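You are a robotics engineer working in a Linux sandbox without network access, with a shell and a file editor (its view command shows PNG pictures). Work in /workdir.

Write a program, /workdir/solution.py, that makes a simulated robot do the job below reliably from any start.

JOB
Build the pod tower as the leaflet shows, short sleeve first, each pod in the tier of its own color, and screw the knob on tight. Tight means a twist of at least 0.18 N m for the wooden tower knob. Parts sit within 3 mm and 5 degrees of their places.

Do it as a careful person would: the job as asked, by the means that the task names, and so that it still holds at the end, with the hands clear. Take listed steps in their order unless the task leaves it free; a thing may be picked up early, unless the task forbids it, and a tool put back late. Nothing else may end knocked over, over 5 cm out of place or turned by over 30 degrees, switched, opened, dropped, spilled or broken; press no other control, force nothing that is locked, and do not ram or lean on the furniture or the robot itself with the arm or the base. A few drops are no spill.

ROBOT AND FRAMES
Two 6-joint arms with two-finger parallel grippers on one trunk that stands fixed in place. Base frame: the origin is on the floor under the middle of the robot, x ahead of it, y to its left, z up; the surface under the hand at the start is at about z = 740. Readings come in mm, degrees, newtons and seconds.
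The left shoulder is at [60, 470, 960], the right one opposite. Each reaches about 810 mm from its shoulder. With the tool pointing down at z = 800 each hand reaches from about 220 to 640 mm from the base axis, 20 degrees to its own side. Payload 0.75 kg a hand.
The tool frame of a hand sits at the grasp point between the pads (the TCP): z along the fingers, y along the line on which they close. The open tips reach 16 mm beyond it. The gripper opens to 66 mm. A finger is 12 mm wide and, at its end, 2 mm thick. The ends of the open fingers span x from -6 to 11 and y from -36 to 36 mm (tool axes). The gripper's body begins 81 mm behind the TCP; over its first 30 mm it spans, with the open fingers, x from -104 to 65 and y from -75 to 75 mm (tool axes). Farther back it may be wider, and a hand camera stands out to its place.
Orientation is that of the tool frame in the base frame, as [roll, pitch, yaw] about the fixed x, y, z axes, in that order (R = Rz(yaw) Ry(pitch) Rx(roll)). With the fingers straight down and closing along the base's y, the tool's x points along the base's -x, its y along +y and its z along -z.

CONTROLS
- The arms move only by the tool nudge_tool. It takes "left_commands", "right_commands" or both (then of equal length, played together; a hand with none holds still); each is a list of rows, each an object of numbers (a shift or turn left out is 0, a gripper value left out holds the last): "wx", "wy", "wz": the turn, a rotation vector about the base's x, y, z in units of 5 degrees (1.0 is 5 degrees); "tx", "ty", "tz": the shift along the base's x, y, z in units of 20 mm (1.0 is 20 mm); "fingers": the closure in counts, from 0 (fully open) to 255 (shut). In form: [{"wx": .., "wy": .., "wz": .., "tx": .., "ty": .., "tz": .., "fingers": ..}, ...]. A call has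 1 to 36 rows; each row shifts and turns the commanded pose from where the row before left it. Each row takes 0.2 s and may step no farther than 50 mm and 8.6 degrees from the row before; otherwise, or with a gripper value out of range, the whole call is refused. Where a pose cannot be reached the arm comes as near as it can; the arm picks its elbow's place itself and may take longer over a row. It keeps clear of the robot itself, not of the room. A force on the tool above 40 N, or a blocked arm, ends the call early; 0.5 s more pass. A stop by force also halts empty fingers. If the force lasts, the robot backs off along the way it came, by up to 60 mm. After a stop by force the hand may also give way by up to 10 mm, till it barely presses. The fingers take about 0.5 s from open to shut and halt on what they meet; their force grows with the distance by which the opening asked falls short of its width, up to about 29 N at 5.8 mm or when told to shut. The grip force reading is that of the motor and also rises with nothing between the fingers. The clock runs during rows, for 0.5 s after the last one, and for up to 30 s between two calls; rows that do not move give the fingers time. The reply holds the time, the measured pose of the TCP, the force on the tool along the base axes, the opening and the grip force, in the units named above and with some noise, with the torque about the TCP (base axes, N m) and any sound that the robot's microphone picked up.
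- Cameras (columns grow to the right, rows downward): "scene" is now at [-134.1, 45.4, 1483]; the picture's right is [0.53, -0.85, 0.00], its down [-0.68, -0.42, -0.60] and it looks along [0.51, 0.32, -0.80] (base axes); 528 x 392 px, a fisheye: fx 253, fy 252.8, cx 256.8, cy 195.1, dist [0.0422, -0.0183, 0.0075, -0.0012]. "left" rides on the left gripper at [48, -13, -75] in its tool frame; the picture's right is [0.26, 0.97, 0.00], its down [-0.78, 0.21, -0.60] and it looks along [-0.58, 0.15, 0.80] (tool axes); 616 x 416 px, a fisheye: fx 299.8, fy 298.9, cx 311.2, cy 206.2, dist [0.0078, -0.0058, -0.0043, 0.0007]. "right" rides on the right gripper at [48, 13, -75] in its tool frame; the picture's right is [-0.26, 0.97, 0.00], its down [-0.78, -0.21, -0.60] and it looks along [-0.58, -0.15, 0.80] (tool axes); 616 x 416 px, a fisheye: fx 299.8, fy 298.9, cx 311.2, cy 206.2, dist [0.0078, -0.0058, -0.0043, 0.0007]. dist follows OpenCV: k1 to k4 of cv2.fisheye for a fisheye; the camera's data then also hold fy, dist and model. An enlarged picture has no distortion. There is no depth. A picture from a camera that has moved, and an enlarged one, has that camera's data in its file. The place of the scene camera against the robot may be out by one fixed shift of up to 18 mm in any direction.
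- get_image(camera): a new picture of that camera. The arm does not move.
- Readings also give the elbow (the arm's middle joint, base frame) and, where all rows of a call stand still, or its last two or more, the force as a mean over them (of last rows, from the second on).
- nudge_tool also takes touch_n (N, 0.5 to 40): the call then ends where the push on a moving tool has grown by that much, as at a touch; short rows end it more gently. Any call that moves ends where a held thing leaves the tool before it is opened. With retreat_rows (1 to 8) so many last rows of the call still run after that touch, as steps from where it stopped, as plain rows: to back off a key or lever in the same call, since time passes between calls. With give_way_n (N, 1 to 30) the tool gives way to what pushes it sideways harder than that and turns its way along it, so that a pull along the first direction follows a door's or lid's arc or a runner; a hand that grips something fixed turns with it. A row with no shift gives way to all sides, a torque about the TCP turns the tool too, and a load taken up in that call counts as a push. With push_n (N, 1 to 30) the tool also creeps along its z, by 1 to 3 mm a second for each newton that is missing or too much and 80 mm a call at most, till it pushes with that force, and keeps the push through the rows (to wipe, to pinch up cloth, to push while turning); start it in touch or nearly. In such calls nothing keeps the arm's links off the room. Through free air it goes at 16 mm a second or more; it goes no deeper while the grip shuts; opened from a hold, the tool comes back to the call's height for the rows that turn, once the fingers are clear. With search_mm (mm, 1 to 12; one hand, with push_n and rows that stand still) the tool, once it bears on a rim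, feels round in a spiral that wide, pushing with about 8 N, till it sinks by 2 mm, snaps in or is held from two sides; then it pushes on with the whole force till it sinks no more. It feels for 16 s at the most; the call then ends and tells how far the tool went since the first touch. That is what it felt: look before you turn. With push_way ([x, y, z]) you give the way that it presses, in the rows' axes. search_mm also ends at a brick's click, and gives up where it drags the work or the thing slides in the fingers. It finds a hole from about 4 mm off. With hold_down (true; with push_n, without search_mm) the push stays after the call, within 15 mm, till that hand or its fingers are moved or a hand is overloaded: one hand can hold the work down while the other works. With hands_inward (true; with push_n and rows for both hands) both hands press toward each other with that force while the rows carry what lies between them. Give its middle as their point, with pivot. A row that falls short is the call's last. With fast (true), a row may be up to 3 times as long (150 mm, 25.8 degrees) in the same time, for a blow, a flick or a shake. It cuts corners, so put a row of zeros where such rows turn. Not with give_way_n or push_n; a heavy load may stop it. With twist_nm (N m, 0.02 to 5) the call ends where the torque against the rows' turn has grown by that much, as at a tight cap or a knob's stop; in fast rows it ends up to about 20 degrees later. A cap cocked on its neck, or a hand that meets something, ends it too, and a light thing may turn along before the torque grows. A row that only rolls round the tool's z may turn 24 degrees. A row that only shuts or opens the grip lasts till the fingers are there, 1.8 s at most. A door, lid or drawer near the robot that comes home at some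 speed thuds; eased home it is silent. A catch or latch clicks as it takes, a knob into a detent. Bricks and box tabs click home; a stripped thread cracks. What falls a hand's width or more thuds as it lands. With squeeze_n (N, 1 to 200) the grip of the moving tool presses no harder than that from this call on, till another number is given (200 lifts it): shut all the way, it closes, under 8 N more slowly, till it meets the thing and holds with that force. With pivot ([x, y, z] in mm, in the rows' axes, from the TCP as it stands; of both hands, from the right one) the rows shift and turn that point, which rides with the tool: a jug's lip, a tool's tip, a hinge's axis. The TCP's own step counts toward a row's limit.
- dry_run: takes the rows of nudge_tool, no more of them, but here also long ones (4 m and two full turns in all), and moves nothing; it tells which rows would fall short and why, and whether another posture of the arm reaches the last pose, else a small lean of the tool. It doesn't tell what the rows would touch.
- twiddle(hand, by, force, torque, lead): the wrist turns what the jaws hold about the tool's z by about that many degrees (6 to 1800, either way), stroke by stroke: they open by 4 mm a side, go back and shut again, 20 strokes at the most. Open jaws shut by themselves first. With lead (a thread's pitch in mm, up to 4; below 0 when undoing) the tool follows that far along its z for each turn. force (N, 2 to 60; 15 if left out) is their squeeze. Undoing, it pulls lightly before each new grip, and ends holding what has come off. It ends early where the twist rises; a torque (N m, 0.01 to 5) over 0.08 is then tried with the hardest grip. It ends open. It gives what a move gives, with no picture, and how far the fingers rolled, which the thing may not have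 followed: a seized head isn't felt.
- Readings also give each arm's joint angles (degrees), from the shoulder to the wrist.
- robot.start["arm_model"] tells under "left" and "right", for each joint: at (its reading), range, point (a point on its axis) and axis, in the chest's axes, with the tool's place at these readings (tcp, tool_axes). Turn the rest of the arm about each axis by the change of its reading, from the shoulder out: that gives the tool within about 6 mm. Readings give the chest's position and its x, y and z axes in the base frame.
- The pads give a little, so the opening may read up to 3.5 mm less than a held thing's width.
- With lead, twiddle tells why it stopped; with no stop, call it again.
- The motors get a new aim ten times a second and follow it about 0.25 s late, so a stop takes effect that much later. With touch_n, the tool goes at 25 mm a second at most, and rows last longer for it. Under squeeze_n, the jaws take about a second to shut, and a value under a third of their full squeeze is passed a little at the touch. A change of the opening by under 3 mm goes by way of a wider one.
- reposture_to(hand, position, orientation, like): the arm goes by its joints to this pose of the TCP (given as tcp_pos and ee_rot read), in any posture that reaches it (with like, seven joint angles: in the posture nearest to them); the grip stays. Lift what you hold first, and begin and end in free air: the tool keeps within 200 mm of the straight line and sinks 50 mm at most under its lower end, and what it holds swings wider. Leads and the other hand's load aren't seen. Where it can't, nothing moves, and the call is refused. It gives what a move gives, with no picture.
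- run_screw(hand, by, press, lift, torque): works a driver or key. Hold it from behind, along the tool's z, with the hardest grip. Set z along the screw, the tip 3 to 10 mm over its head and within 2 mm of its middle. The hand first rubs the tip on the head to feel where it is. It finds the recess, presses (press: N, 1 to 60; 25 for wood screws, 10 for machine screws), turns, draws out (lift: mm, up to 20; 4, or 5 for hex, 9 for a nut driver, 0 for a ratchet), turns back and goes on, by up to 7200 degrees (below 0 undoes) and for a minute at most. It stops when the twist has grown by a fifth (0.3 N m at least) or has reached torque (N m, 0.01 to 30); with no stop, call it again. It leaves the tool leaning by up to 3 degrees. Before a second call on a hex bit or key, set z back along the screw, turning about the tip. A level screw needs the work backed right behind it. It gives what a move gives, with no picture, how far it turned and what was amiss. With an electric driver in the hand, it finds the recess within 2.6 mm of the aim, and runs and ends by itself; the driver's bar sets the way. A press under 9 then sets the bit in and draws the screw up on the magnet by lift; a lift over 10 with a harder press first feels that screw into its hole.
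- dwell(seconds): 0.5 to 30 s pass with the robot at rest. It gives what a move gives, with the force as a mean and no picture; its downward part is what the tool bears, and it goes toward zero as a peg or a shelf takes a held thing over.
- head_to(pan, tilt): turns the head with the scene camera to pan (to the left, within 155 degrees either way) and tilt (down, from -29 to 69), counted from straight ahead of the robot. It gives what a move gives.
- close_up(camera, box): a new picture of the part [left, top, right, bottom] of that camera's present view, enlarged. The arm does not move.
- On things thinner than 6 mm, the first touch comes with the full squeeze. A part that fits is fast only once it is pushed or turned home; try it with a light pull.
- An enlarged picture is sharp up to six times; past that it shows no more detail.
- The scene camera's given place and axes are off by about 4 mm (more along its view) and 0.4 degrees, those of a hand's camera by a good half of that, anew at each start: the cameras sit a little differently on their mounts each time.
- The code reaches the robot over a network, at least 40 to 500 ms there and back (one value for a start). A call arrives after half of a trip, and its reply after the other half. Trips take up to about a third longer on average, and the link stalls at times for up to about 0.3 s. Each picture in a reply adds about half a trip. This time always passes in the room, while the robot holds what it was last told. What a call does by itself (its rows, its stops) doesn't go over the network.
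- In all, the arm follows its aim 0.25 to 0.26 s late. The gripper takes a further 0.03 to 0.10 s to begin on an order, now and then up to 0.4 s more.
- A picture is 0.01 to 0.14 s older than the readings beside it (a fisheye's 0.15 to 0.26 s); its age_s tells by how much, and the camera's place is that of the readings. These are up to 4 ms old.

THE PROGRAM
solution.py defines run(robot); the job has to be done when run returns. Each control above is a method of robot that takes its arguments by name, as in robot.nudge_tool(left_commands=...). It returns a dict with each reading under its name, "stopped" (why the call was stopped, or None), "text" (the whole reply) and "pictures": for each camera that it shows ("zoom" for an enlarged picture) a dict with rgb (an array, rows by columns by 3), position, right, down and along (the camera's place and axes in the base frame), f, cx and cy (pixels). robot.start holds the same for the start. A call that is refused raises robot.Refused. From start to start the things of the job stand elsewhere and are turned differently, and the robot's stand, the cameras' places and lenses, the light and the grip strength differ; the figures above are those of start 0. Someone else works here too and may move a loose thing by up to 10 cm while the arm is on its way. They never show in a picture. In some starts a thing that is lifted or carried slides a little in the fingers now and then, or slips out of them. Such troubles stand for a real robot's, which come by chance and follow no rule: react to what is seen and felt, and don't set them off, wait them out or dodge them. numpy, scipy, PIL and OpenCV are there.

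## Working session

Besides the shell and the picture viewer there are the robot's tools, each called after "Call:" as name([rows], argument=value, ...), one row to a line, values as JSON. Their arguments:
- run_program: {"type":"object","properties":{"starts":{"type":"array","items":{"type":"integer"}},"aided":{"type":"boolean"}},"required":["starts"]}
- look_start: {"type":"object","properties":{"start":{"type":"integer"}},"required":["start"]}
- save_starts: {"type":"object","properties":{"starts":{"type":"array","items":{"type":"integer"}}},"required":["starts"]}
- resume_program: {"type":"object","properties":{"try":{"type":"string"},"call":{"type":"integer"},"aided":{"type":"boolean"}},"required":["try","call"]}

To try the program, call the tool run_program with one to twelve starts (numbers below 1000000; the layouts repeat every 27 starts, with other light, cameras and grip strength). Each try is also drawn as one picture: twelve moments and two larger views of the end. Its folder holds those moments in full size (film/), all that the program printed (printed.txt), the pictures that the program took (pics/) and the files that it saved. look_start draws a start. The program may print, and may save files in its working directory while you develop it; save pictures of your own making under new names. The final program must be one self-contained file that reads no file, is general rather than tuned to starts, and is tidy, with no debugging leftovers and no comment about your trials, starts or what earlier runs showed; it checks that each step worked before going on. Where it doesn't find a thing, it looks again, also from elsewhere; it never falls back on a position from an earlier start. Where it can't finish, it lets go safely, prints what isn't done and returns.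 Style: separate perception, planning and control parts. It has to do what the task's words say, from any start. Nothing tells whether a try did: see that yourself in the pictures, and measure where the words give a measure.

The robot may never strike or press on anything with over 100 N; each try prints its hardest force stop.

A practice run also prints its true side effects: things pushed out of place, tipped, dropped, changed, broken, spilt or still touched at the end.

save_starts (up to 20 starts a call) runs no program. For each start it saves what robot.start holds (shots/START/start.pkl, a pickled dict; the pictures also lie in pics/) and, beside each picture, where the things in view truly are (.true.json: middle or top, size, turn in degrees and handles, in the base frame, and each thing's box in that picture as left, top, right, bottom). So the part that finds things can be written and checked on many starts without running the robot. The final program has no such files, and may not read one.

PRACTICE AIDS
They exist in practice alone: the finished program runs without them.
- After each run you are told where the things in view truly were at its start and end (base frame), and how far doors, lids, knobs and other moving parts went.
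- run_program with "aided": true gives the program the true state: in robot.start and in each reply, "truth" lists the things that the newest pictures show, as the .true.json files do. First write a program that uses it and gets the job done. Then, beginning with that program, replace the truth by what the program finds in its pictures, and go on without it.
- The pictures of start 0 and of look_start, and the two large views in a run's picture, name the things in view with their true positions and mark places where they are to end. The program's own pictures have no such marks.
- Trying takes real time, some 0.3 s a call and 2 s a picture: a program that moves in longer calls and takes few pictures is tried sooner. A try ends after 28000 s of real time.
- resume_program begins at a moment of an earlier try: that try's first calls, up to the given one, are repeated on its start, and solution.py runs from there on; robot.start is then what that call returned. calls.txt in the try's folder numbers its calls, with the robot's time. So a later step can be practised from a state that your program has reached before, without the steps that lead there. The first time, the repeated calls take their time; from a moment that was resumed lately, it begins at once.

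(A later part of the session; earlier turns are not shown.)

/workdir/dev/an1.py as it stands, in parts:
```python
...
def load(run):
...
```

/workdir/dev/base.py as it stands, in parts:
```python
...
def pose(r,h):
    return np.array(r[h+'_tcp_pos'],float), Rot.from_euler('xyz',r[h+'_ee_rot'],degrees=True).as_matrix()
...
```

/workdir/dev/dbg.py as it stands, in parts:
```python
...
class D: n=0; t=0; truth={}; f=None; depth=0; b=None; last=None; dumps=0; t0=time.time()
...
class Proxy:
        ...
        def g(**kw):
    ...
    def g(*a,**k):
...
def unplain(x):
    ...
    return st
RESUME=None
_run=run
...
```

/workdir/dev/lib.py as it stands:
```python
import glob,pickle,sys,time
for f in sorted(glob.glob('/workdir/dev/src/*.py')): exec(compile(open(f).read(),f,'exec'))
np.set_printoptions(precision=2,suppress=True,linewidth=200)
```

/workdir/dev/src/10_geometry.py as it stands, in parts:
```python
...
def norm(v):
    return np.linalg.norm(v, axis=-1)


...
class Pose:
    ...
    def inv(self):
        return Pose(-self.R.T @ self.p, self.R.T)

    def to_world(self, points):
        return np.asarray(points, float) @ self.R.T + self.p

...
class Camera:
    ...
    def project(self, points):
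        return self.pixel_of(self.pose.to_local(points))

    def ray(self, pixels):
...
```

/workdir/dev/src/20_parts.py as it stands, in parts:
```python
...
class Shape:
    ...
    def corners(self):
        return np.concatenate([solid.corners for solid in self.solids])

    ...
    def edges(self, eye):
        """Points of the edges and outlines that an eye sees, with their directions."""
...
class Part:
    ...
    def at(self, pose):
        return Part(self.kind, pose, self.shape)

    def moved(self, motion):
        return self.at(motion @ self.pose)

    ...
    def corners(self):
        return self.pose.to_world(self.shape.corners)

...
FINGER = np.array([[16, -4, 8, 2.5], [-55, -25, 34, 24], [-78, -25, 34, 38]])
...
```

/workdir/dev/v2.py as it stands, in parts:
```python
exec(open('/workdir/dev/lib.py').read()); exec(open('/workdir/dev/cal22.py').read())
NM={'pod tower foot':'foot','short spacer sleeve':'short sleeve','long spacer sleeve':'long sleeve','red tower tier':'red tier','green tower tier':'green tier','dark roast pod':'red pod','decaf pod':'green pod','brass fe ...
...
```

```bash
cd /workdir; tail -qn1 runs/023_start*/log.txt; ls -la --time-style=full-iso runs/023_start*/log.txt; grep -v "fingers \|let_go\|close_on\|track_tower" runs/023_start1/log.txt | sed 's/| BAD.*//' | cut -c1-190 | sed -n 12,95p
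```

```text
 316   633 END real 790 cpu 98
 608  1914 END real 2402 cpu 534
 246   557 END real 637 cpu 58
-rw-r--r-- 1 agent agent 23656 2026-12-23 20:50:34.783164558 +0000 runs/023_start1/log.txt
-rw-r--r-- 1 agent agent 37222 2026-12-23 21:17:28.063105960 +0000 runs/023_start2/log.txt
-rw-r--r-- 1 agent agent 16690 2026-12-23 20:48:04.119592318 +0000 runs/023_start3/log.txt
  71   183 survey  => tower 1 loose 14 missing [] | foot err [-1.2  0.9  0. ] yaw 0.8 lean 0.0/0.0 | foot err [-1.2  0.9  0. ] yaw 0.8 lean 0.0/0.0 
  71   183 choose_site Planner => Site([ 355. -120.  740.] right []) (0.1s)
  71   183 drag Site([ 355. -120.  740.] right [])
  74   192     sight_part View foot@[ 492.8 -199.1  740. ] => 0.82 moved [ 0.9 -0.4 -1.3] err [-0.1  0.6  0. ] yaw 0.7 lean 0.1/0.0 (0.1s)
  77   196     settle right P[ 490. -199.  821.] t42 1.20 [2. 0. 8.] => True miss [0.1 0.1 0.2] (0.0s)
  86   213 survey  => tower 1 loose 14 missing [] | foot err [-0.8 -0.3  0. ] yaw 0.8 lean 0.0/0.0 | foot err [-0.8 -0.3  0. ] yaw 0.8 lean 0.0/0.0 
  86   213 choose_site Planner => Site([ 365.2 -133.3  740. ] None []) (0.0s)
  86   213 pick T(short sleeve@[439.5 -30.  740. ] tilt40 cost1.9 Pl(left post [ 365.2 -133.3  754. ] rel40))
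  89   223     sight_part View short sleeve@[439.5 -30.  740. ] => 0.21 moved [-10.9  -9.3   0.3] err [-53.4 -60.4   0.3] lean 0.0/0.0 (0.1s)
  89   223     SETBACK the short sleeve is no longer where it was
  93   228 survey  => tower 1 loose 14 missing [] | foot err [-0.9 -0.3  0. ] yaw 0.8 lean 0.0/0.0 | foot err [-0.9 -0.3  0. ] yaw 0.8 lean 0.0/0.0 
  93   228 pick T(short sleeve@[479.7  21.1 740. ] tilt40 cost2.1 Pl(right post [ 365.1 -133.3  754. ] rel40))
  96   236     sight_part View short sleeve@[479.7  21.1 740. ] => 0.81 moved [ 0.6  1.3 -1.1] err [-1.8  1.4 -1.1] lean 0.1/0.0 (0.1s)
  98   240     settle right P[480.2  18.7 761.3] t40 1.20 [2. 0. 8.] => True miss [ 0.4 -0.9 -0.3] (0.0s)
 100   243 place Pl(right post [ 365.1 -133.3  754. ] rel40)
 106   254   sight_load View P[ 360.5 -131.7  946.3] t41 short sleeve@[11.9  0.1 18.8] => 0.77 moved [-2.  -0.2  0.9] turned [ 0.1 -0.1 -0. ] err [ 0.6  0.3 -0.1] lean 0.6/1.0 (0.1s)
 106   254   sight_tower [View View] World => 0.87 tip moved [-1.1  0.9  0.6] yaw -0.2 err [-2.1  0.6  0. ] yaw 0.6 lean 0.1/0.0 (0.2s)
 106   254   thread right function Seat
 110   258     settle right P[ 358.8 -131.4  934.5] t40 0.60 [ 9.9 -0.1 19.7] => True miss [ 0.  -0.3 -0.7] (0.0s)
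 111   260     lower right P[ 358.8 -131.4  922. ] t40 5 25 => True miss [0.2 0.2 1.2] F [-0.1, 0.8, 0.7] (0.0s)
 112   260     sight_load View P[ 358.9 -131.2  923.2] t40 short sleeve@[ 9.9 -0.1 19.7] => 0.65 moved [-2.   0.3  8.4] turned [-0.1 14.3 -0.1] err [ 7.8 -0.1 -5.5] lean 14.5/0.0 (0.1s)
 113   262     SETBACK the short sleeve did not go over the stud
 117   267 survey  => tower 1 loose 13 missing [] | foot err [-0.9 -0.3  0. ] yaw 0.7 lean 0.0/0.0 | foot err [-0.9 -0.3  0. ] yaw 0.7 lean 0.0/0.0 
 117   267 place Pl(right post [ 365.1 -133.3  754. ] rel18)
 123   278   sight_load View P[ 350.6 -127.   947. ] t55 short sleeve@[10.3  0.2 25.6] => 0.59 moved [ 1.5 -0.1 -3.6] turned [ 0.1  0.2 -0.1] err [ 3.6 -1.5 -2.4] lean 0.3/14.0 (0.2s)
 123   278   sight_tower [View View] World => 0.76 tip moved [-1.   1.3 -1.5] yaw -0.5 err [-1.7  0.9  0. ] yaw 0.2 lean 0.1/0.0 (0.1s)
 123   278   thread right function Seat
 128   282     settle right P[ 354.3 -127.5  933.2] t55 0.60 [11.8  0.  21.9] => True miss [ 0.1  0.2 -1.2] (0.0s)
 129   284     lower right P[ 354.3 -127.5  920.7] t55 5 25 => True miss [-0.2  0.8  2. ] F [0.8, -0.1, 1.4] (0.0s)
 130   284     sight_load View P[ 354.1 -126.7  922.7] t55 short sleeve@[11.8  0.  21.9] => 0.63 moved [ 0.1  0.1 -1.9] turned [ 0. -0. -0.] err [ 2.8 -0.6 -1.4] lean 0.2/15.0 (0.2s)
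 131   289   lower right P[ 355.7 -128.3  791.7] t55 9 => True miss [ 4.6 -2.4  3.4] F [1.2, -1.1, 2.9] (0.0s)
 138   300   seating View World short sleeve@[ 365.3 -133.4  754. ] => 0.81 moved [-0.1 -0.3  0. ] yaw 0.0 err [-1.8  0.3  0. ] lean 0.3/0.0 (0.0s)
 138   300 survey  => tower 2 loose 13 missing [] | foot err [-0.7 -0.4  0. ] yaw 0.7 lean 0.0/0.0 | short sleeve err [-1.8  0.3  0. ] lean 0.3/0.0 
 138   300 pick T(red tier@[580.2 -28.5 740. ] tilt40 cost1.7 Pl(right post [ 365.3 -133.4  782. ] rel10))
 141   307     sight_part View red tier@[580.2 -28.5 740. ] => 0.82 moved [-0.3  0.2  0.6] err [-1.2  1.8  0.6] yaw 0.6 lean 0.1/0.0 (0.1s)
 144   312     settle right P[576.4 -29.3 767. ] t40 1.20 [2. 0. 8.] => True miss [-0.7 -0.9 -0.8] (0.0s)
 146   315 place Pl(right post [ 365.3 -133.4  782. ] rel10)
 150   321   sight_load View P[ 360.3 -133.7  952.7] t40 red tier@[14.  -0.1 22.4] => 0.89 moved [-0.2  0.1 -0.1] turned [ 0.  -0.1  0.2] err [-1.9  0.8  0.8] yaw 0.1 lean 0.5/1.0 (0.1s)
 150   321   sight_tower [View] World => 0.70 tip moved [-2.   1.4  3.2] yaw 0.1 err [-2.5  1.9  0. ] yaw 0.7 lean 0.6/0.0 (0.1s)
 150   321   thread right function Seat
 152   323     settle right P[ 359.8 -130.5  941.6] t40 0.60 [13.8 -0.  22.3] => True miss [-0.2 -0.2  1.2] (0.0s)
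 153   325     lower right P[ 359.8 -130.5  929.1] t40 5 25 => True miss [ 0.5 -0.4  0.1] F [0.7, 1.1, 1.0] (0.0s)
 154   325     sight_load View P[ 360.3 -130.8  929.2] t40 red tier@[13.8 -0.  22.3] => 0.87 moved [-0.1  0.  -0.2] turned [ 0.1 -0.2  0. ] err [-1.1  1.   1.5] yaw -0.5 lean 0.9/1.0 (0.1s)
 155   329   lower right P[ 359.9 -130.5  820.9] t40 9 => True miss [ 1.8 -1.5  0.9] F [0.1, -1.2, 1.0] (0.0s)
 162   339   seating View World red tier@[ 365.8 -133.4  782. ] => 0.92 moved [ 0.2  0.1 -0.1] yaw 0.0 err [-1.1 -0.3 -0.1] yaw 0.6 lean 0.1/0.0 (0.0s)
 162   339 survey  => tower 3 loose 12 missing [] | foot err [-0.2 -0.4  0. ] yaw 0.6 lean 0.0/0.0 | red tier err [-1.1 -0.3 -0.1] yaw 0.6 lean 0.1/0.0 
 162   339 pick T(red pod@[389.5 187.5 740. ] tilt30 cost0.5 Pl(left tier [338.  -94.2 758.8] rel10))
 165   349     sight_part View red pod@[389.5 187.5 740. ] => 0.94 moved [ 0.3 -0.5  0.1] err [-2.3  0.   0.1] lean 0.1/0.0 (0.1s)
 167   352     settle left P[389.6 184.7 784. ] t30 1.20 [2. 0. 8.] => True miss [-0.2  0.3  0.4] (0.0s)
 169   356 place Pl(left tier [338.  -94.2 758.8] rel10)
 171   362   sight_load View P[338.8 -92.5 859.7] t30 red pod@[20.1  0.  37.8] => 0.89 moved [ 0.6  0.1 -1.1] turned [-0.2 -0.4  0.1] err [-0.9  0.9  0.6] lean 0.8/1.0 (0.1s)
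 171   362   sight_tower [View] World => 0.76 tip moved [ 0.3 -0.5 -0.1] yaw -0.1 err [ 0.2 -1.   0. ] yaw 0.4 lean 0.1/0.0 (0.1s)
 172   364   settle left P[337.8 -93.9 838.9] t30 1.50 [ 9.7  0.1 17.7] => True miss [-0.4  0.1 -0.3] (0.0s)
 173   366   lower left P[337.8 -93.9 810.9] t30 5 => True miss [-1.4  1.9 -3.6] F [-1.0, 2.6, 0.8] (0.0s)
 180   376   seating View World red pod@[336.8 -95.1 758.8] => 0.98 moved [ 0.1 -0.1  0.3] yaw 0.0 err [-0.3 -0.2 -0.9] lean 0.5/0.0 (0.0s)
 180   376 survey  => tower 4 loose 11 missing [] | foot err [-0.8 -0.8  0. ] yaw 1.5 lean 0.0/0.0 | red pod err [-0.3 -0.2 -0.9] lean 0.5/0.0 
 180   376 pick T(red pod@[ 495.1 -553.2  740. ] tilt30 cost0.5 Pl(right tier [ 394.  -172.4  758.9] rel10))
 183   386     sight_part View red pod@[ 495.1 -553.2  740. ] => 0.87 moved [0.1 0.4 1.2] err [2.3 0.3 1.2] lean 0.2/0.0 (0.1s)
 185   389     settle right P[ 496.9 -551.2  785.1] t30 1.20 [2. 0. 8.] => True miss [ 0.8 -0.1 -0.8] (0.0s)
 187   392 place Pl(right tier [ 394.  -172.4  758.9] rel10)
 190   404   sight_load View P[ 395.  -173.4  859.3] t30 red pod@[20.  -0.1 37.4] => 0.87 moved [ 0.2  0.3 -0.3] turned [ 0.4 -0.2 -0.2] err [ 0.9 -0.9  1. ] lean 0.7/0.0 (0.1s)
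 190   404   sight_tower [View] World => 0.69 tip moved [ 0.6 -0.2  1. ] yaw -0.3 err [ 0.  -1.6  0. ] yaw 1.1 lean 0.4/0.0 (0.1s)
 192   407   settle right P[ 395.2 -172.7  839.2] t30 1.50 [ 9.1  0.3 18.2] => True miss [ 0.6  0.3 -1.2] (0.0s)
 193   409   lower right P[ 395.2 -172.7  811.2] t30 5 => True miss [ 0.5 -0.3  1.4] F [-0.5, 1.2, 2.1] (0.0s)
 200   420   seating View World red pod@[ 393.8 -172.6  758.9] => 0.93 moved [ 0.1 -0.1  0.1] yaw -0.0 err [-0.3 -0.6 -1. ] lean 0.4/0.0 (0.0s)
 200   420 survey  => tower 5 loose 10 missing [] | foot err [-0.9 -0.8  0. ] yaw 1.3 lean 0.0/0.0 | red pod err [-0.3 -0.6 -1. ] lean 0.4/0.0 
 200   420 pick T(red pod@[ 380.5 -486.9  740. ] tilt30 cost0.6 Pl(right tier [ 404.1 -105.3  758.9] rel10))
 203   428     sight_part View red pod@[ 380.5 -486.9  740. ] => 0.94 moved [ 0.2 -0.8  0.4] err [ 1.7 -0.7  0.4] lean 0.1/0.0 (0.1s)
 205   431     settle right P[ 381.8 -489.7  784.4] t30 1.20 [2. 0. 8.] => True miss [ 0.6 -0.1  0.8] (0.0s)
 207   435 place Pl(right tier [ 404.1 -105.3  758.9] rel10)
 209   442   sight_load View P[ 406.5 -104.8  859.5] t30 red pod@[21.   0.1 39. ] => 0.86 moved [ 0.4  0.9 -1.1] turned [-0.  -0.2  0.1] err [ 0.5 -1.2  1. ] lean 0.3/0.0 (0.1s)
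 209   442   sight_tower [View] World => 0.76 tip moved [-0.7  0.3  0.8] yaw -0.2 err [-0.9 -1.   0. ] yaw 1.1 lean 0.5/0.0 (0.1s)
 210   444   settle right P[ 404.9 -104.8  840.4] t30 1.50 [10.3  0.9 18.9] => True miss [-0.1 -1.3 -1.9] (0.0s)
 211   446   lower right P[ 404.9 -104.8  812.4] t30 5 => True miss [0.5 0.2 0.6] F [-0.9, -0.4, 0.1] (0.0s)
 218   457   seating View World red pod@[ 406.7 -107.3  758.9] => 0.93 moved [0.1 0.2 0. ] yaw -0.0 err [-0.3  0.  -1.1] lean 0.4/0.0 (0.0s)
 218   457 survey  => tower 6 loose 9 missing [] | foot err [-0.1 -0.   0. ] yaw -2.7 lean 0.0/0.0 | red pod err [-0.3  0.  -1.1] lean 0.4/0.0 
 218   457 pick T(red pod@[488.9 215.9 740. ] tilt40 cost1.2 Pl(left tier [ 325.5 -158.7  758.8] rel14))
 221   466     sight_part View red pod@[488.9 215.9 740. ] => 0.43 moved [ 0.1 -0.  -0.2] err [-3.   0.8 -0.2] lean 0.0/0.0 (0.1s)
 221   466     SETBACK the red pod is no longer where it was
 225   474 survey  => tower 6 loose 9 missing [] | foot err [-0.  -0.1  0. ] yaw -2.8 lean 0.0/0.0 | red pod err [-0.2 -0.1 -1.1] lean 0.4/0.0 
 225   474 pick T(red pod@[488.9 215.8 740. ] tilt40 cost1.4 Pl(left tier [ 325.5 -158.7  758.8] rel14))
 229   485     sight_part View red pod@[488.9 215.8 740. ] => 0.51 moved [0.8 0.8 0.6] err [-2.3  1.6  0.6] lean 0.1/0.0 (0.1s)
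 231   488     settle left P[491.6 219.7 784. ] t40 1.20 [2. 0. 8.] => True miss [-0.4  0.3  0.4] (0.0s)
 233   491 place Pl(left tier [ 325.5 -158.7  758.8] rel14)
```

```bash
cd /workdir && f() { grep -v "fingers \|let_go\|close_on\|track_tower" $1 | sed 's/| BAD.*//; s/ lean 0.0\/0.0//g' | cut -c1-170; }; f runs/023_start1/log.txt | grep -A22 "pick T(long" | head -24; echo; f runs/023_start2/log.txt | grep -A32 "pick T(long" | head -34; echo; f runs/023_start3/log.txt | grep -A14 "pick T(long" | head -16
```

```text
 246   518 pick T(long sleeve@[ 350.4 -258.   740. ] tilt0 cost0.1 Pl(right post [ 366.1 -133.3  806. ] rel0))
 249   524     sight_part View long sleeve@[ 350.4 -258.   740. ] => 0.71 moved [ 0.9  0.6 -0.9] err [ 0.3  0.6 -0.9] (0.1s)
 251   528     settle right P[ 352.7 -258.8  788.1] t0 1.20 [2. 0. 8.] => True miss [-0.1  0.1 -0.8] (0.0s)
 253   531 place Pl(right post [ 366.1 -133.3  806. ] rel0)
 259   539   sight_load View P[ 365.8 -139.   972.6] t0 long sleeve@[ 2.5 -0.  47.7] => 0.79 moved [-17.6  -0.4   2.5] turned [ -0.1 -30.4   0.1] err [ -1.1 -17.3  -3.6] 
 259   539   sight_tower [View View] World => 0.75 tip moved [-0.2  0.4  1.5] yaw 0.2 err [-0.2 -0.1  0. ] yaw -2.2 lean 0.2/0.0 (0.3s)
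 259   539   thread right function Seat
 267   551     settle right P[ 366.1 -131.5  968.7] t30 0.60 [-28.8  -0.4  46.6] => True miss [-0.5  0.2  0. ] (0.0s)
 268   553     lower right P[ 366.1 -131.5  956.2] t30 5 25 => True miss [0.7 0.9 1.2] F [-1.3, 0.2, 1.8] (0.0s)
 269   553     sight_load View P[ 366.9 -130.6  957.5] t30 long sleeve@[-28.8  -0.4  46.6] => 0.84 moved [ 0.2 -0.4 -0.9] turned [-0.1 -0.4  0.1] err [ -1.  -13.4 -10.4] 
 270   557   lower right P[ 366.6 -131.4  861.3] t30 9 => True miss [-3.6  8.2  3.5] F [0.7, 4.4, 2.3] (0.0s)
 277   567   seating View World long sleeve@[ 365.5 -133.5  806. ] => 0.08 moved [ 0.1  0.2 -0.9] yaw 0.0 err [-18.4 -11.3  19.1] lean 0.0/88.0 (0.0s)
 277   567 survey  => tower 7 loose 7 missing ['long sleeve'] | foot err [-0.5 -0.5  0. ] yaw 0.9 | red pod err [-0.4 -0.8  0. ] lean 0.6/0.0 (4.9s)
 277   567 seek long sleeve
 283   587 survey  => tower 7 loose 8 missing [] | foot err [-0.5 -0.6  0. ] yaw 0.9 | red pod err [-0.4 -0.9  0. ] lean 0.6/0.0 
 283   587 SETBACK found no way to move the long sleeve
 286   587 survey  => tower 7 loose 7 missing ['long sleeve'] | foot err [-0.5 -0.5  0. ] yaw 0.9 | red pod err [-0.4 -0.9  0. ] lean 0.6/0.0 (4.6s)
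 286   587 seek long sleeve
 292   613 survey  => tower 7 loose 7 missing ['long sleeve'] | foot err [-0.5 -0.5  0. ] yaw 0.9 | red pod err [-0.4 -0.9  0. ] lean 0.6/0.0 (4.9s)
 292   613 seek long sleeve
 298   633 survey  => tower 7 loose 8 missing [] | foot err [-0.5 -0.5  0. ] yaw 0.9 | red pod err [-0.4 -0.9  0. ] lean 0.6/0.0 
 298   633 SETBACK found no way to move the long sleeve
 301   633 survey  => tower 7 loose 8 missing [] | foot err [-0.5 -0.5  0. ] yaw 0.9 | red pod err [-0.4 -0.9  0. ] lean 0.6/0.0 

 253   613 pick T(long sleeve@[406.8 216.1 740. ] tilt30 cost0.3 Pl(left post [391.4 -85.3 806. ] rel0))
 257   626     sight_part View long sleeve@[406.8 216.1 740. ] => 0.85 moved [-0.4 -0.1 -0.5] err [ 0.4 -2.1 -0.5] lean 0.1/0.0 (0.1s)
 259   631     settle left P[408.6 216.5 788.4] t30 1.20 [2. 0. 8.] => True miss [0.4 0.9 0.2] (0.0s)
 261   634 place Pl(left post [391.4 -85.3 806. ] rel0)
 265   644   sight_load View P[391.2 -82.2 972.8] t30 long sleeve@[22.   0.  43.1] => 0.88 moved [ 1.6 -0.4 -0.8] turned [ 0.3  0.1 -0.2] err [ 1.3 -2.  -1.6] lean 0.3/0.
 265   644   sight_tower [View] World => 0.89 tip moved [-1.9  1.1  0.3] yaw -0.1 err [ 0.1 -0.2  0. ] yaw 0.3 lean 0.4/0.0 (0.1s)
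 265   644   thread left function Seat
 275   656     settle left P[389.7 -83.4 961.2] t30 0.60 [23.6 -0.5 42.3] => False miss [ 0.8  0.3 -1.4] (0.0s)
 275   656     SETBACK could not line up the long sleeve
 279   662 survey  => tower 7 loose 7 missing [] | foot err [ 1.3 -1.2  0. ] yaw 0.3 | red pod err [ 0.9 -1.2 -0.7] lean 0.3/0.0 (1.1s)
 279   662 place Pl(left post [391.3 -85.2 806. ] rel0)
 283   672   sight_load View P[393.8 -81.8 971.3] t30 long sleeve@[23.6 -0.5 42.3] => 0.97 moved [-0.7 -0.2  0.6] turned [ 0.2  0.3 -0.1] err [ 1.9 -2.4 -1.3] lean 0.6/0.
 283   672   sight_tower [View] World => 0.90 tip moved [-1.3  1.2  0.5] yaw -0.1 err [ 0.6 -0.3  0. ] yaw 0.1 lean 0.4/0.0 (0.1s)
 283   672   thread left function Seat
 285   675     settle left P[390.3 -82.4 961.6] t31 0.60 [23.1 -0.8 42.8] => True miss [ 0.2 -0.5  0.3] (0.0s)
 286   678     lower left P[390.3 -82.4 949.1] t31 5 25 => True miss [-0.5  0.1  0.8] F [4.5, -6.2, 0.1] (0.0s)
 287   678     sight_load View P[389.8 -82.3 949.9] t31 long sleeve@[23.1 -0.8 42.8] => 0.93 moved [ 0.4  0.7 -1.2] turned [-0.3 -0.7  0.2] err [ 1.5 -2.1 -0.9] lean 1.2/
 289   683   lower left P[390.1 -83.7 854.2] t30 9 => True miss [ 0.7 -1.2  7.3] F [-0.2, -0.2, -0.1] (0.0s)
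 296   695   seating View World long sleeve@[391.3 -85.2 806. ] => 0.22 moved [-0.3 -1.   5.2] yaw 0.0 err [-0.1 -1.2  5.2] lean 0.2/0.0 (0.0s)
 296   695 survey  => tower 7 loose 7 missing ['long sleeve'] | foot err [ 1.3 -1.2  0. ] yaw 0.3 | red pod err [ 1.  -1.3 -0.7] lean 0.3/0.0 (4.7s)
 296   695 seek long sleeve
 302   716 survey  => tower 7 loose 7 missing ['long sleeve'] | foot err [ 1.3 -1.2  0. ] yaw 0.2 | red pod err [ 0.9 -1.2 -0.7] lean 0.3/0.0 (4.3s)
 302   716 seek long sleeve
 308   737 survey  => tower 7 loose 7 missing ['long sleeve'] | foot err [ 1.3 -1.2  0. ] yaw 0.2 | red pod err [ 0.9 -1.2 -0.7] lean 0.3/0.0 (5.0s)
 308   737 seek long sleeve
 314   759 survey  => tower 7 loose 7 missing ['long sleeve'] | foot err [ 1.3 -1.2  0. ] yaw 0.2 | red pod err [ 0.9 -1.2 -0.7] lean 0.3/0.0 (4.9s)
 314   759 seek long sleeve
 320   781 survey  => tower 7 loose 7 missing ['long sleeve'] | foot err [ 1.3 -1.2  0. ] yaw 0.2 | red pod err [ 0.9 -1.2 -0.7] lean 0.3/0.0 (4.2s)
 320   781 seek long sleeve
 326   802 survey  => tower 7 loose 7 missing ['long sleeve'] | foot err [ 1.3 -1.2  0. ] yaw 0.2 | red pod err [ 0.9 -1.2 -0.7] lean 0.3/0.0 (4.7s)
 326   802 seek long sleeve
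 332   824 survey  => tower 7 loose 7 missing ['long sleeve'] | foot err [ 1.3 -1.2  0. ] yaw 0.2 | red pod err [ 0.9 -1.2 -0.7] lean 0.3/0.0 (4.6s)
 332   824 seek long sleeve

 201   513 pick T(long sleeve@[ 356.8 -100.7  740. ] tilt30 cost0.3 Pl(left post [411.8  57.4 806. ] rel0))
 204   524     sight_part View long sleeve@[ 356.8 -100.7  740. ] => 0.77 moved [ 1.2 -1.5 -0.7] err [-0.  -0.3 -0.7] lean 0.1/0.0 (0.1s)
 206   528     settle left P[ 356.8 -100.3  788.3] t30 1.20 [2. 0. 8.] => True miss [-0.9  0.3 -0.3] (0.0s)
 208   531 place Pl(left post [411.8  57.4 806. ] rel0)
 212   536   sight_load View P[414.3  63.6 975.8] t31 long sleeve@[22.2  0.1 43.8] => 0.82 moved [ 0.   0.5 -1. ] turned [-0.2 -0.4  0.1] err [-0.5  0.5 -0.2] lean 1.0/0.
 212   536   sight_tower [View] World => 0.83 tip moved [-1.4 -0.1  1.2] yaw 0.3 err [-1.1  1.3  0. ] yaw -4.8 lean 0.4/0.0 (0.1s)
 212   536   thread left function Seat
 215   540     settle left P[409.8  59.2 961.8] t30 0.60 [22.   0.7 42.8] => True miss [-0.2  0.2  0. ] (0.0s)
 216   542     lower left P[409.8  59.2 949.3] t30 5 25 => True miss [-0.2  0.4 -1. ] F [0.4, -1.0, 0.7] (0.0s)
 217   542     sight_load View P[409.6  59.7 948.2] t30 long sleeve@[22.   0.7 42.8] => 0.77 moved [ 0.2  0.4 -1. ] turned [-0.1  0.7  0.1] err [-0.2  0.5  0.9] lean 0.9/
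 218   546   lower left P[409.5  58.8 854.5] t31 9 => True miss [ 0.6 -0.6  0.5] F [-0.3, -0.7, 0.1] (0.0s)
 225   557   seating View World long sleeve@[411.7  57.5 806. ] => 0.22 moved [-0.2 -0.2  4.6] yaw 0.0 err [-0.7  1.3  4.6] lean 0.3/0.0 (0.0s)
 225   557 survey  => tower 7 loose 8 missing [] | foot err [-0.3  1.5  0. ] yaw -5.1 | red pod err [-1.2  1.6 -0.3] lean 0.4/0.0 
 225   557 SETBACK found no way to move the long sleeve
 228   557 survey  => tower 7 loose 8 missing [] | foot err [-0.3  1.5  0. ] yaw -5.1 | red pod err [-1.1  1.6 -0.3] lean 0.4/0.0 
```

```bash
cd /workdir && cat > dev/dl.py <<'EOF'
exec(open('/workdir/dev/lib.py').read())
exec(open('/workdir/dev/dbg.py').read().split("RESUME=None")[0])
def ld(f): return unplain(pickle.load(open(f,'rb')))
def over(view,sets,k=2,crop=None):
    im=cv2.resize(np.clip((view.camera.rgb/255.)**0.7*255,0,255).astype(np.uint8),None,fx=k,fy=k,interpolation=cv2.INTER_CUBIC)
    allp=[]
    for parts,col in sets:
        px=view.edges(parts)[1]; allp.append(px)
        for u in px: cv2.circle(im,tuple((((u+0.5)*k-0.5)*16).astype(int).tolist()),18,col,-1,cv2.LINE_AA,4)
    if crop:
        px=np.concatenate(allp)*k; c=(px.min(0)+px.max(0))/2; h=int(np.ptp(px,axis=0).max()/2+crop)
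        im=cv2.getRectSubPix(im,(2*h,2*h),tuple(c.tolist()))
    return im
def sheet(ims,ncol,w,out='/tmp/o.png'):
    ims=[cv2.resize(i,(w,int(w*i.shape[0]/i.shape[1])),interpolation=cv2.INTER_AREA) for i in ims]; h=max(i.shape[0] for i in ims)
    S=np.zeros((h*((len(ims)+ncol-1)//ncol),w*ncol,3),np.uint8)
    for n,i in enumerate(ims): S[n//ncol*h:n//ncol*h+i.shape[0],n%ncol*w:n%ncol*w+w]=i
    cv2.imwrite(out,S[...,::-1])
def label(im,t):
    s=im.shape[1]/400; cv2.putText(im,t,(5,int(18*s)),0,0.55*s,(255,255,0),max(1,int(s)),cv2.LINE_AA); return im
EOF
cat > /tmp/a.py <<'EOF'
exec(open('/workdir/dev/dl.py').read())
ims=[]
for f in ['023_start1/load_0106','023_start1/load_0112','023_start1/load_0123']+[g[14:-4] for g in sorted(glob.glob('/workdir/runs/023_start1/load_*'))[-2:]]:
    (v,tool,load),(r,m),D.truth=ld('/workdir/runs/'+f+'.pkl')
    ims.append(label(over(v,[([r.moved(tool)],(255,255,0))],1),f+' %.2f'%m))
(v,p),(r,m),D.truth=ld('/workdir/runs/023_start1/part_0221.pkl'); ims.append(over(v,[([r],(255,255,0))],3,60))
sheet(ims,3,500)
EOF
python /tmp/a.py
```

```text
(no output)
```

View /tmp/o.png

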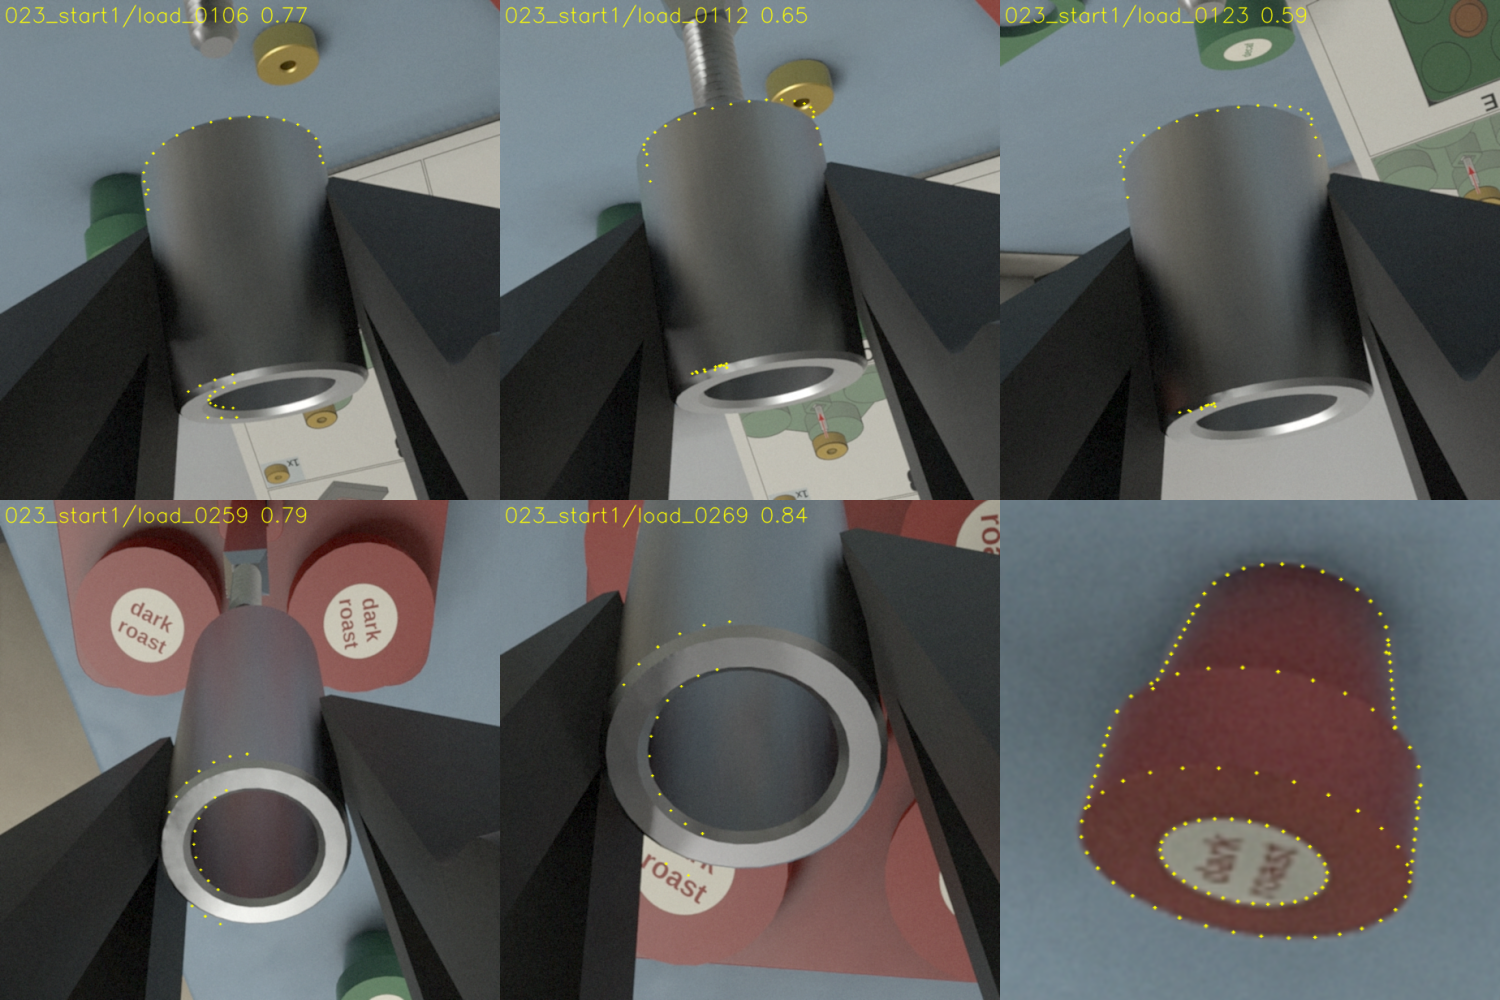

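```bash
cd /workdir && cat > /tmp/a.py <<'EOF'
exec(open('/workdir/dev/dl.py').read())
ims=[]
for f in ['023_start1/part_0183','023_start1/part_0074','023_start1/load_0190','023_start1/load_0150']:
    a,(r,m),D.truth=ld('/workdir/runs/'+f+'.pkl'); v=a[0]
    fg=v.screens[0]; im=cv2.resize(np.clip((v.camera.rgb/255.)**0.45*255,0,255).astype(np.uint8),None,fx=1.6,fy=1.6,interpolation=cv2.INTER_CUBIC)
    op=2*abs(fg.shape.solids[0].corners[:,1]).min(); print(op, (fg.pose.inv()@v.camera.pose).p)
    for s in (1,-1):
        for th in (0,1):
            P=np.concatenate([np.linspace([a[2],s*(op/2+th*a[3]),a[0]],[b[2],s*(op/2+th*b[3]),b[0]],30) for a,b in zip(FINGER,FINGER[1:])])
            for u in v.camera.project(fg.pose.to_world(P)): cv2.circle(im,tuple((u*1.6).astype(int).tolist()),1,(255,255*th,0),-1)
    ims.append(im)
sheet(ims,2,985)
EOF
python /tmp/a.py
```

```text
64.2 [ 45.6  13.1 -76.5]
27.2 [ 45.1  11.9 -75.7]
44.0 [ 46.1  12.3 -76.2]
18.1 [ 45.2  12.1 -75.5]
```

View /tmp/o.png

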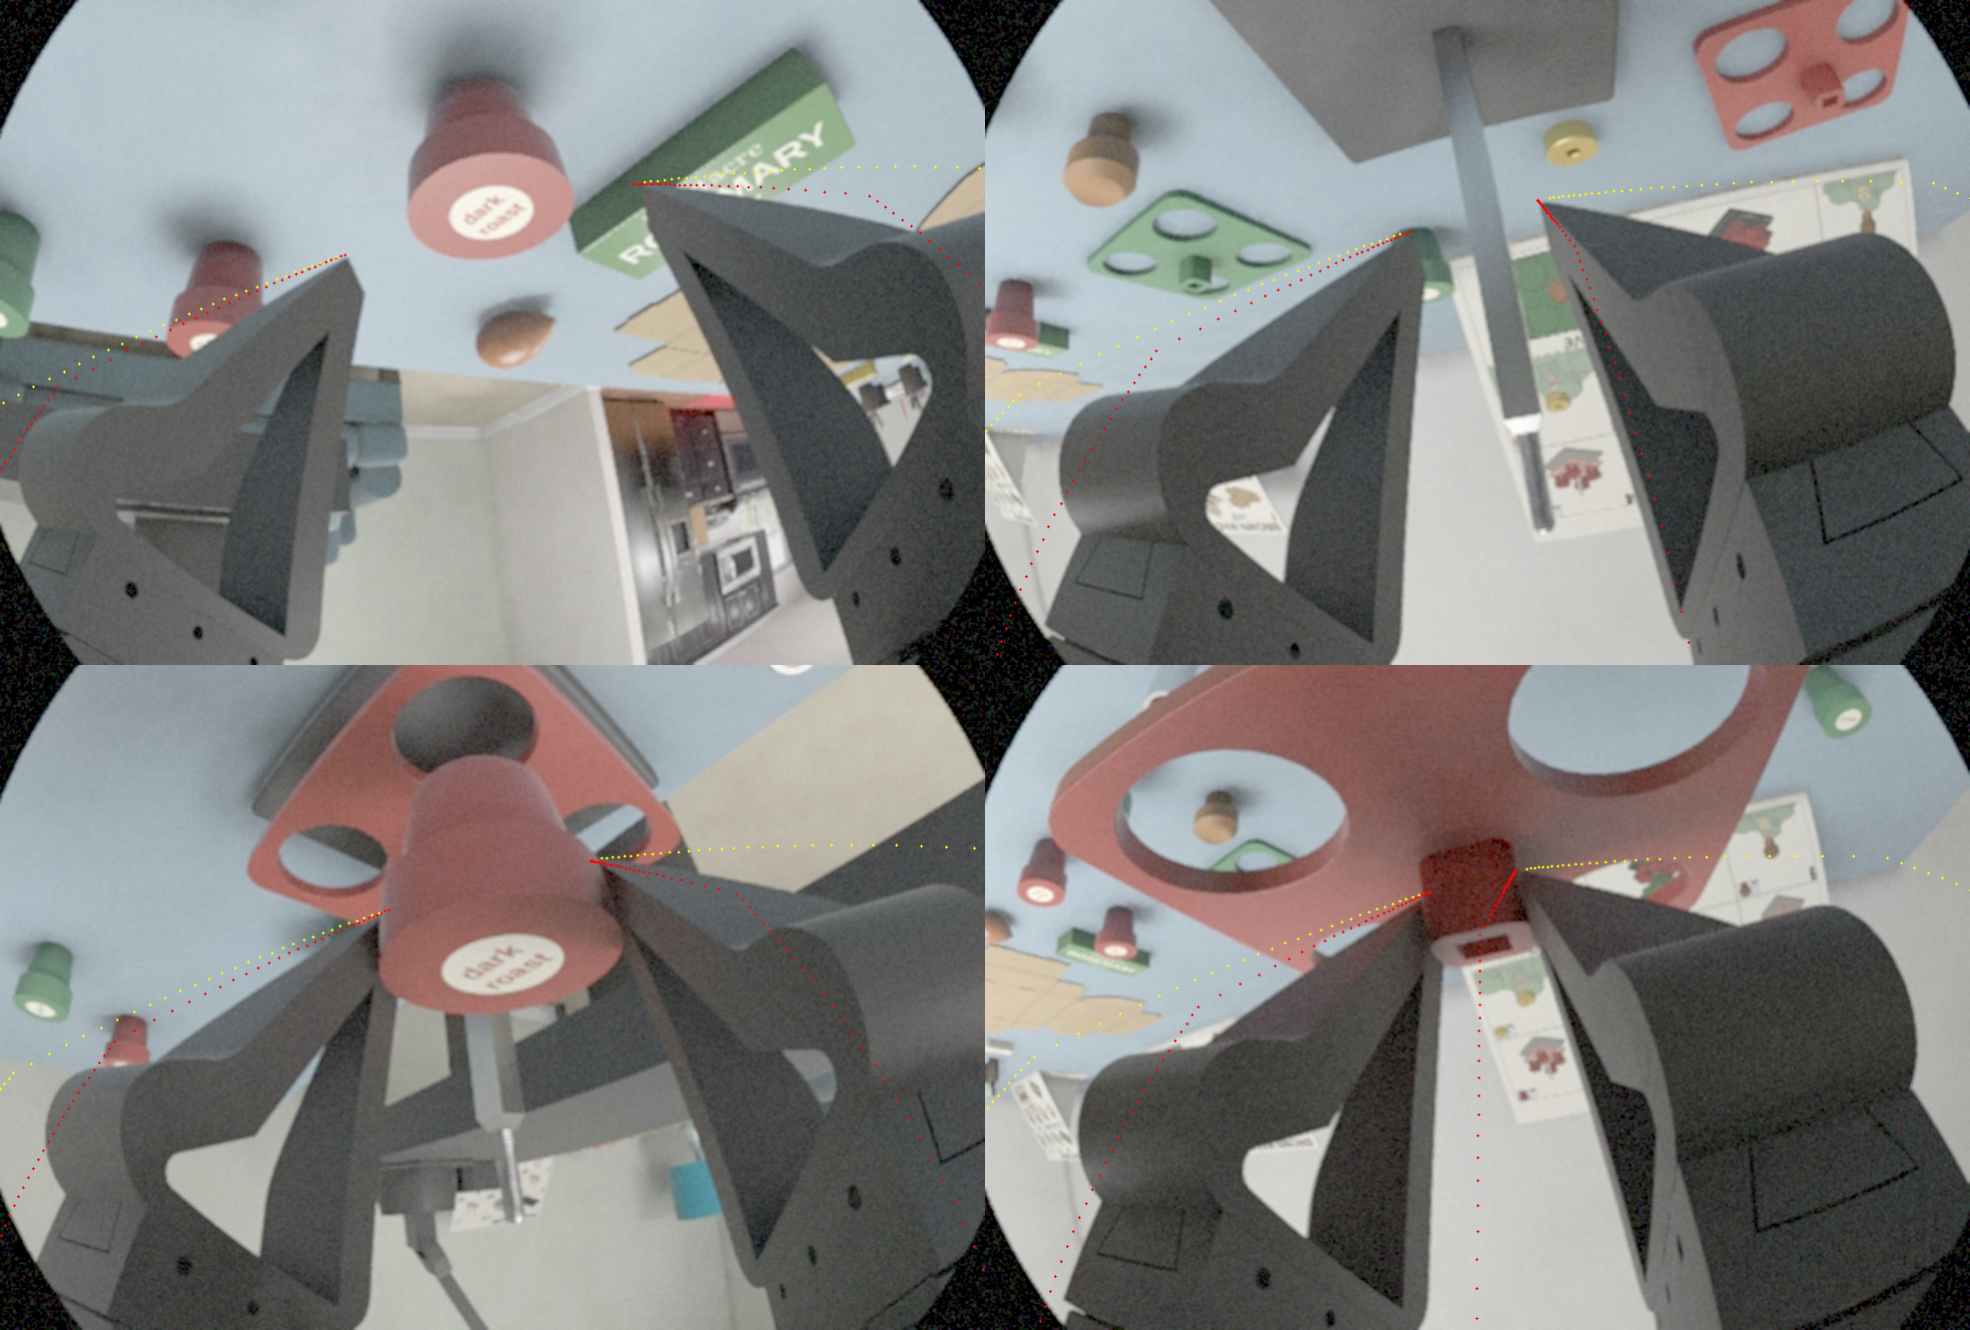

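```bash
cd /workdir && cat > /tmp/a.py <<'EOF'
exec(open('/workdir/dev/dl.py').read())
V=[]
for f in ['023_start1/part_0183','023_start1/part_0074','023_start1/load_0190','023_start1/load_0150']:
    a,(r,m),D.truth=ld('/workdir/runs/'+f+'.pkl'); v=a[0]; fg=v.screens[0]
    V.append((v.camera.at(fg.pose.inv()@v.camera.pose),2*abs(fg.shape.solids[0].corners[:,1]).min()))
def tri(name,obs):
    A=np.zeros((3,3)); b=np.zeros(3); rays=[]
    for side,(x,y) in obs:
        i=(x>=985)+2*(y>=665); cam,op=V[i]; u=(np.array([x%985,y%665])+.5)/1.6-.5
        d=cam.ray(u)*[1,side,1]; o=cam.pose.p*[1,side,1]-[0,op/2,0]; M=np.eye(3)-np.outer(d,d); A+=M; b+=M@o; rays.append((M,o))
    p=np.linalg.solve(A,b); print(name,p,[round(norm(M@(p-o)),1) for M,o in rays])
tri('tip front',[(-1,(347,256)),(-1,(1411,230)),(1,(643,192)),(1,(1541,202))])
tri('tip back',[(-1,(363,293)),(-1,(1423,262)),(1,(648,222)),(1,(1546,236))])
tri('apex',[(-1,(330,333)),(-1,(1399,314)),(1,(684,250)),(1,(1571,278))])
tri('tri low',[(-1,(286,633)),(-1,(1371,642)),(-1,(335,1305)),(-1,(1403,1307)),(1,(824,572)),(1,(1682,610)),(1,(756,1258))])
tri('knuckle front',[(-1,(165,406)),(-1,(1271,383)),(-1,(227,1057)),(-1,(1298,1040)),(1,(826,267)),(1,(1638,300)),(1,(735,950))])
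tri('screw',[(-1,(131,589)),(-1,(1225,608)),(-1,(184,1265)),(-1,(1263,1278)),(1,(946,489)),(1,(1741,566)),(1,(854,1197))])
tri('screw2',[(-1,(198,632)),(-1,(1294,651)),(-1,(252,1308)),(-1,(1330,1318)),(1,(895,555)),(1,(1716,615)),(1,(812,1255))])
EOF
python /tmp/a.py
```

```text
tip front [ 7.1  0.8 17.1] [np.float64(0.4), np.float64(1.0), np.float64(1.6), np.float64(0.4)]
tip back [-0.7  0.4 15.8] [np.float64(1.5), np.float64(1.2), np.float64(1.4), np.float64(0.8)]
apex [-0.   3.  -1.8] [np.float64(0.6), np.float64(0.2), np.float64(1.4), np.float64(0.9)]
tri low [-19.4   8.4 -56.3] [np.float64(0.6), np.float64(0.1), np.float64(0.5), np.float64(0.9), np.float64(1.3), np.float64(0.5), np.float64(0.2)]
knuckle front [ 19.4   6.1 -40.6] [np.float64(0.6), np.float64(1.1), np.float64(0.6), np.float64(0.6), np.float64(1.4), np.float64(0.2), np.float64(0.6)]
screw [ 10.9   8.9 -63.3] [np.float64(0.5), np.float64(0.4), np.float64(0.2), np.float64(0.8), np.float64(1.2), np.float64(0.5), np.float64(0.5)]
screw2 [ -1.4   8.8 -63.3] [np.float64(0.6), np.float64(0.3), np.float64(0.3), np.float64(0.8), np.float64(1.2), np.float64(0.6), np.float64(0.4)]
```

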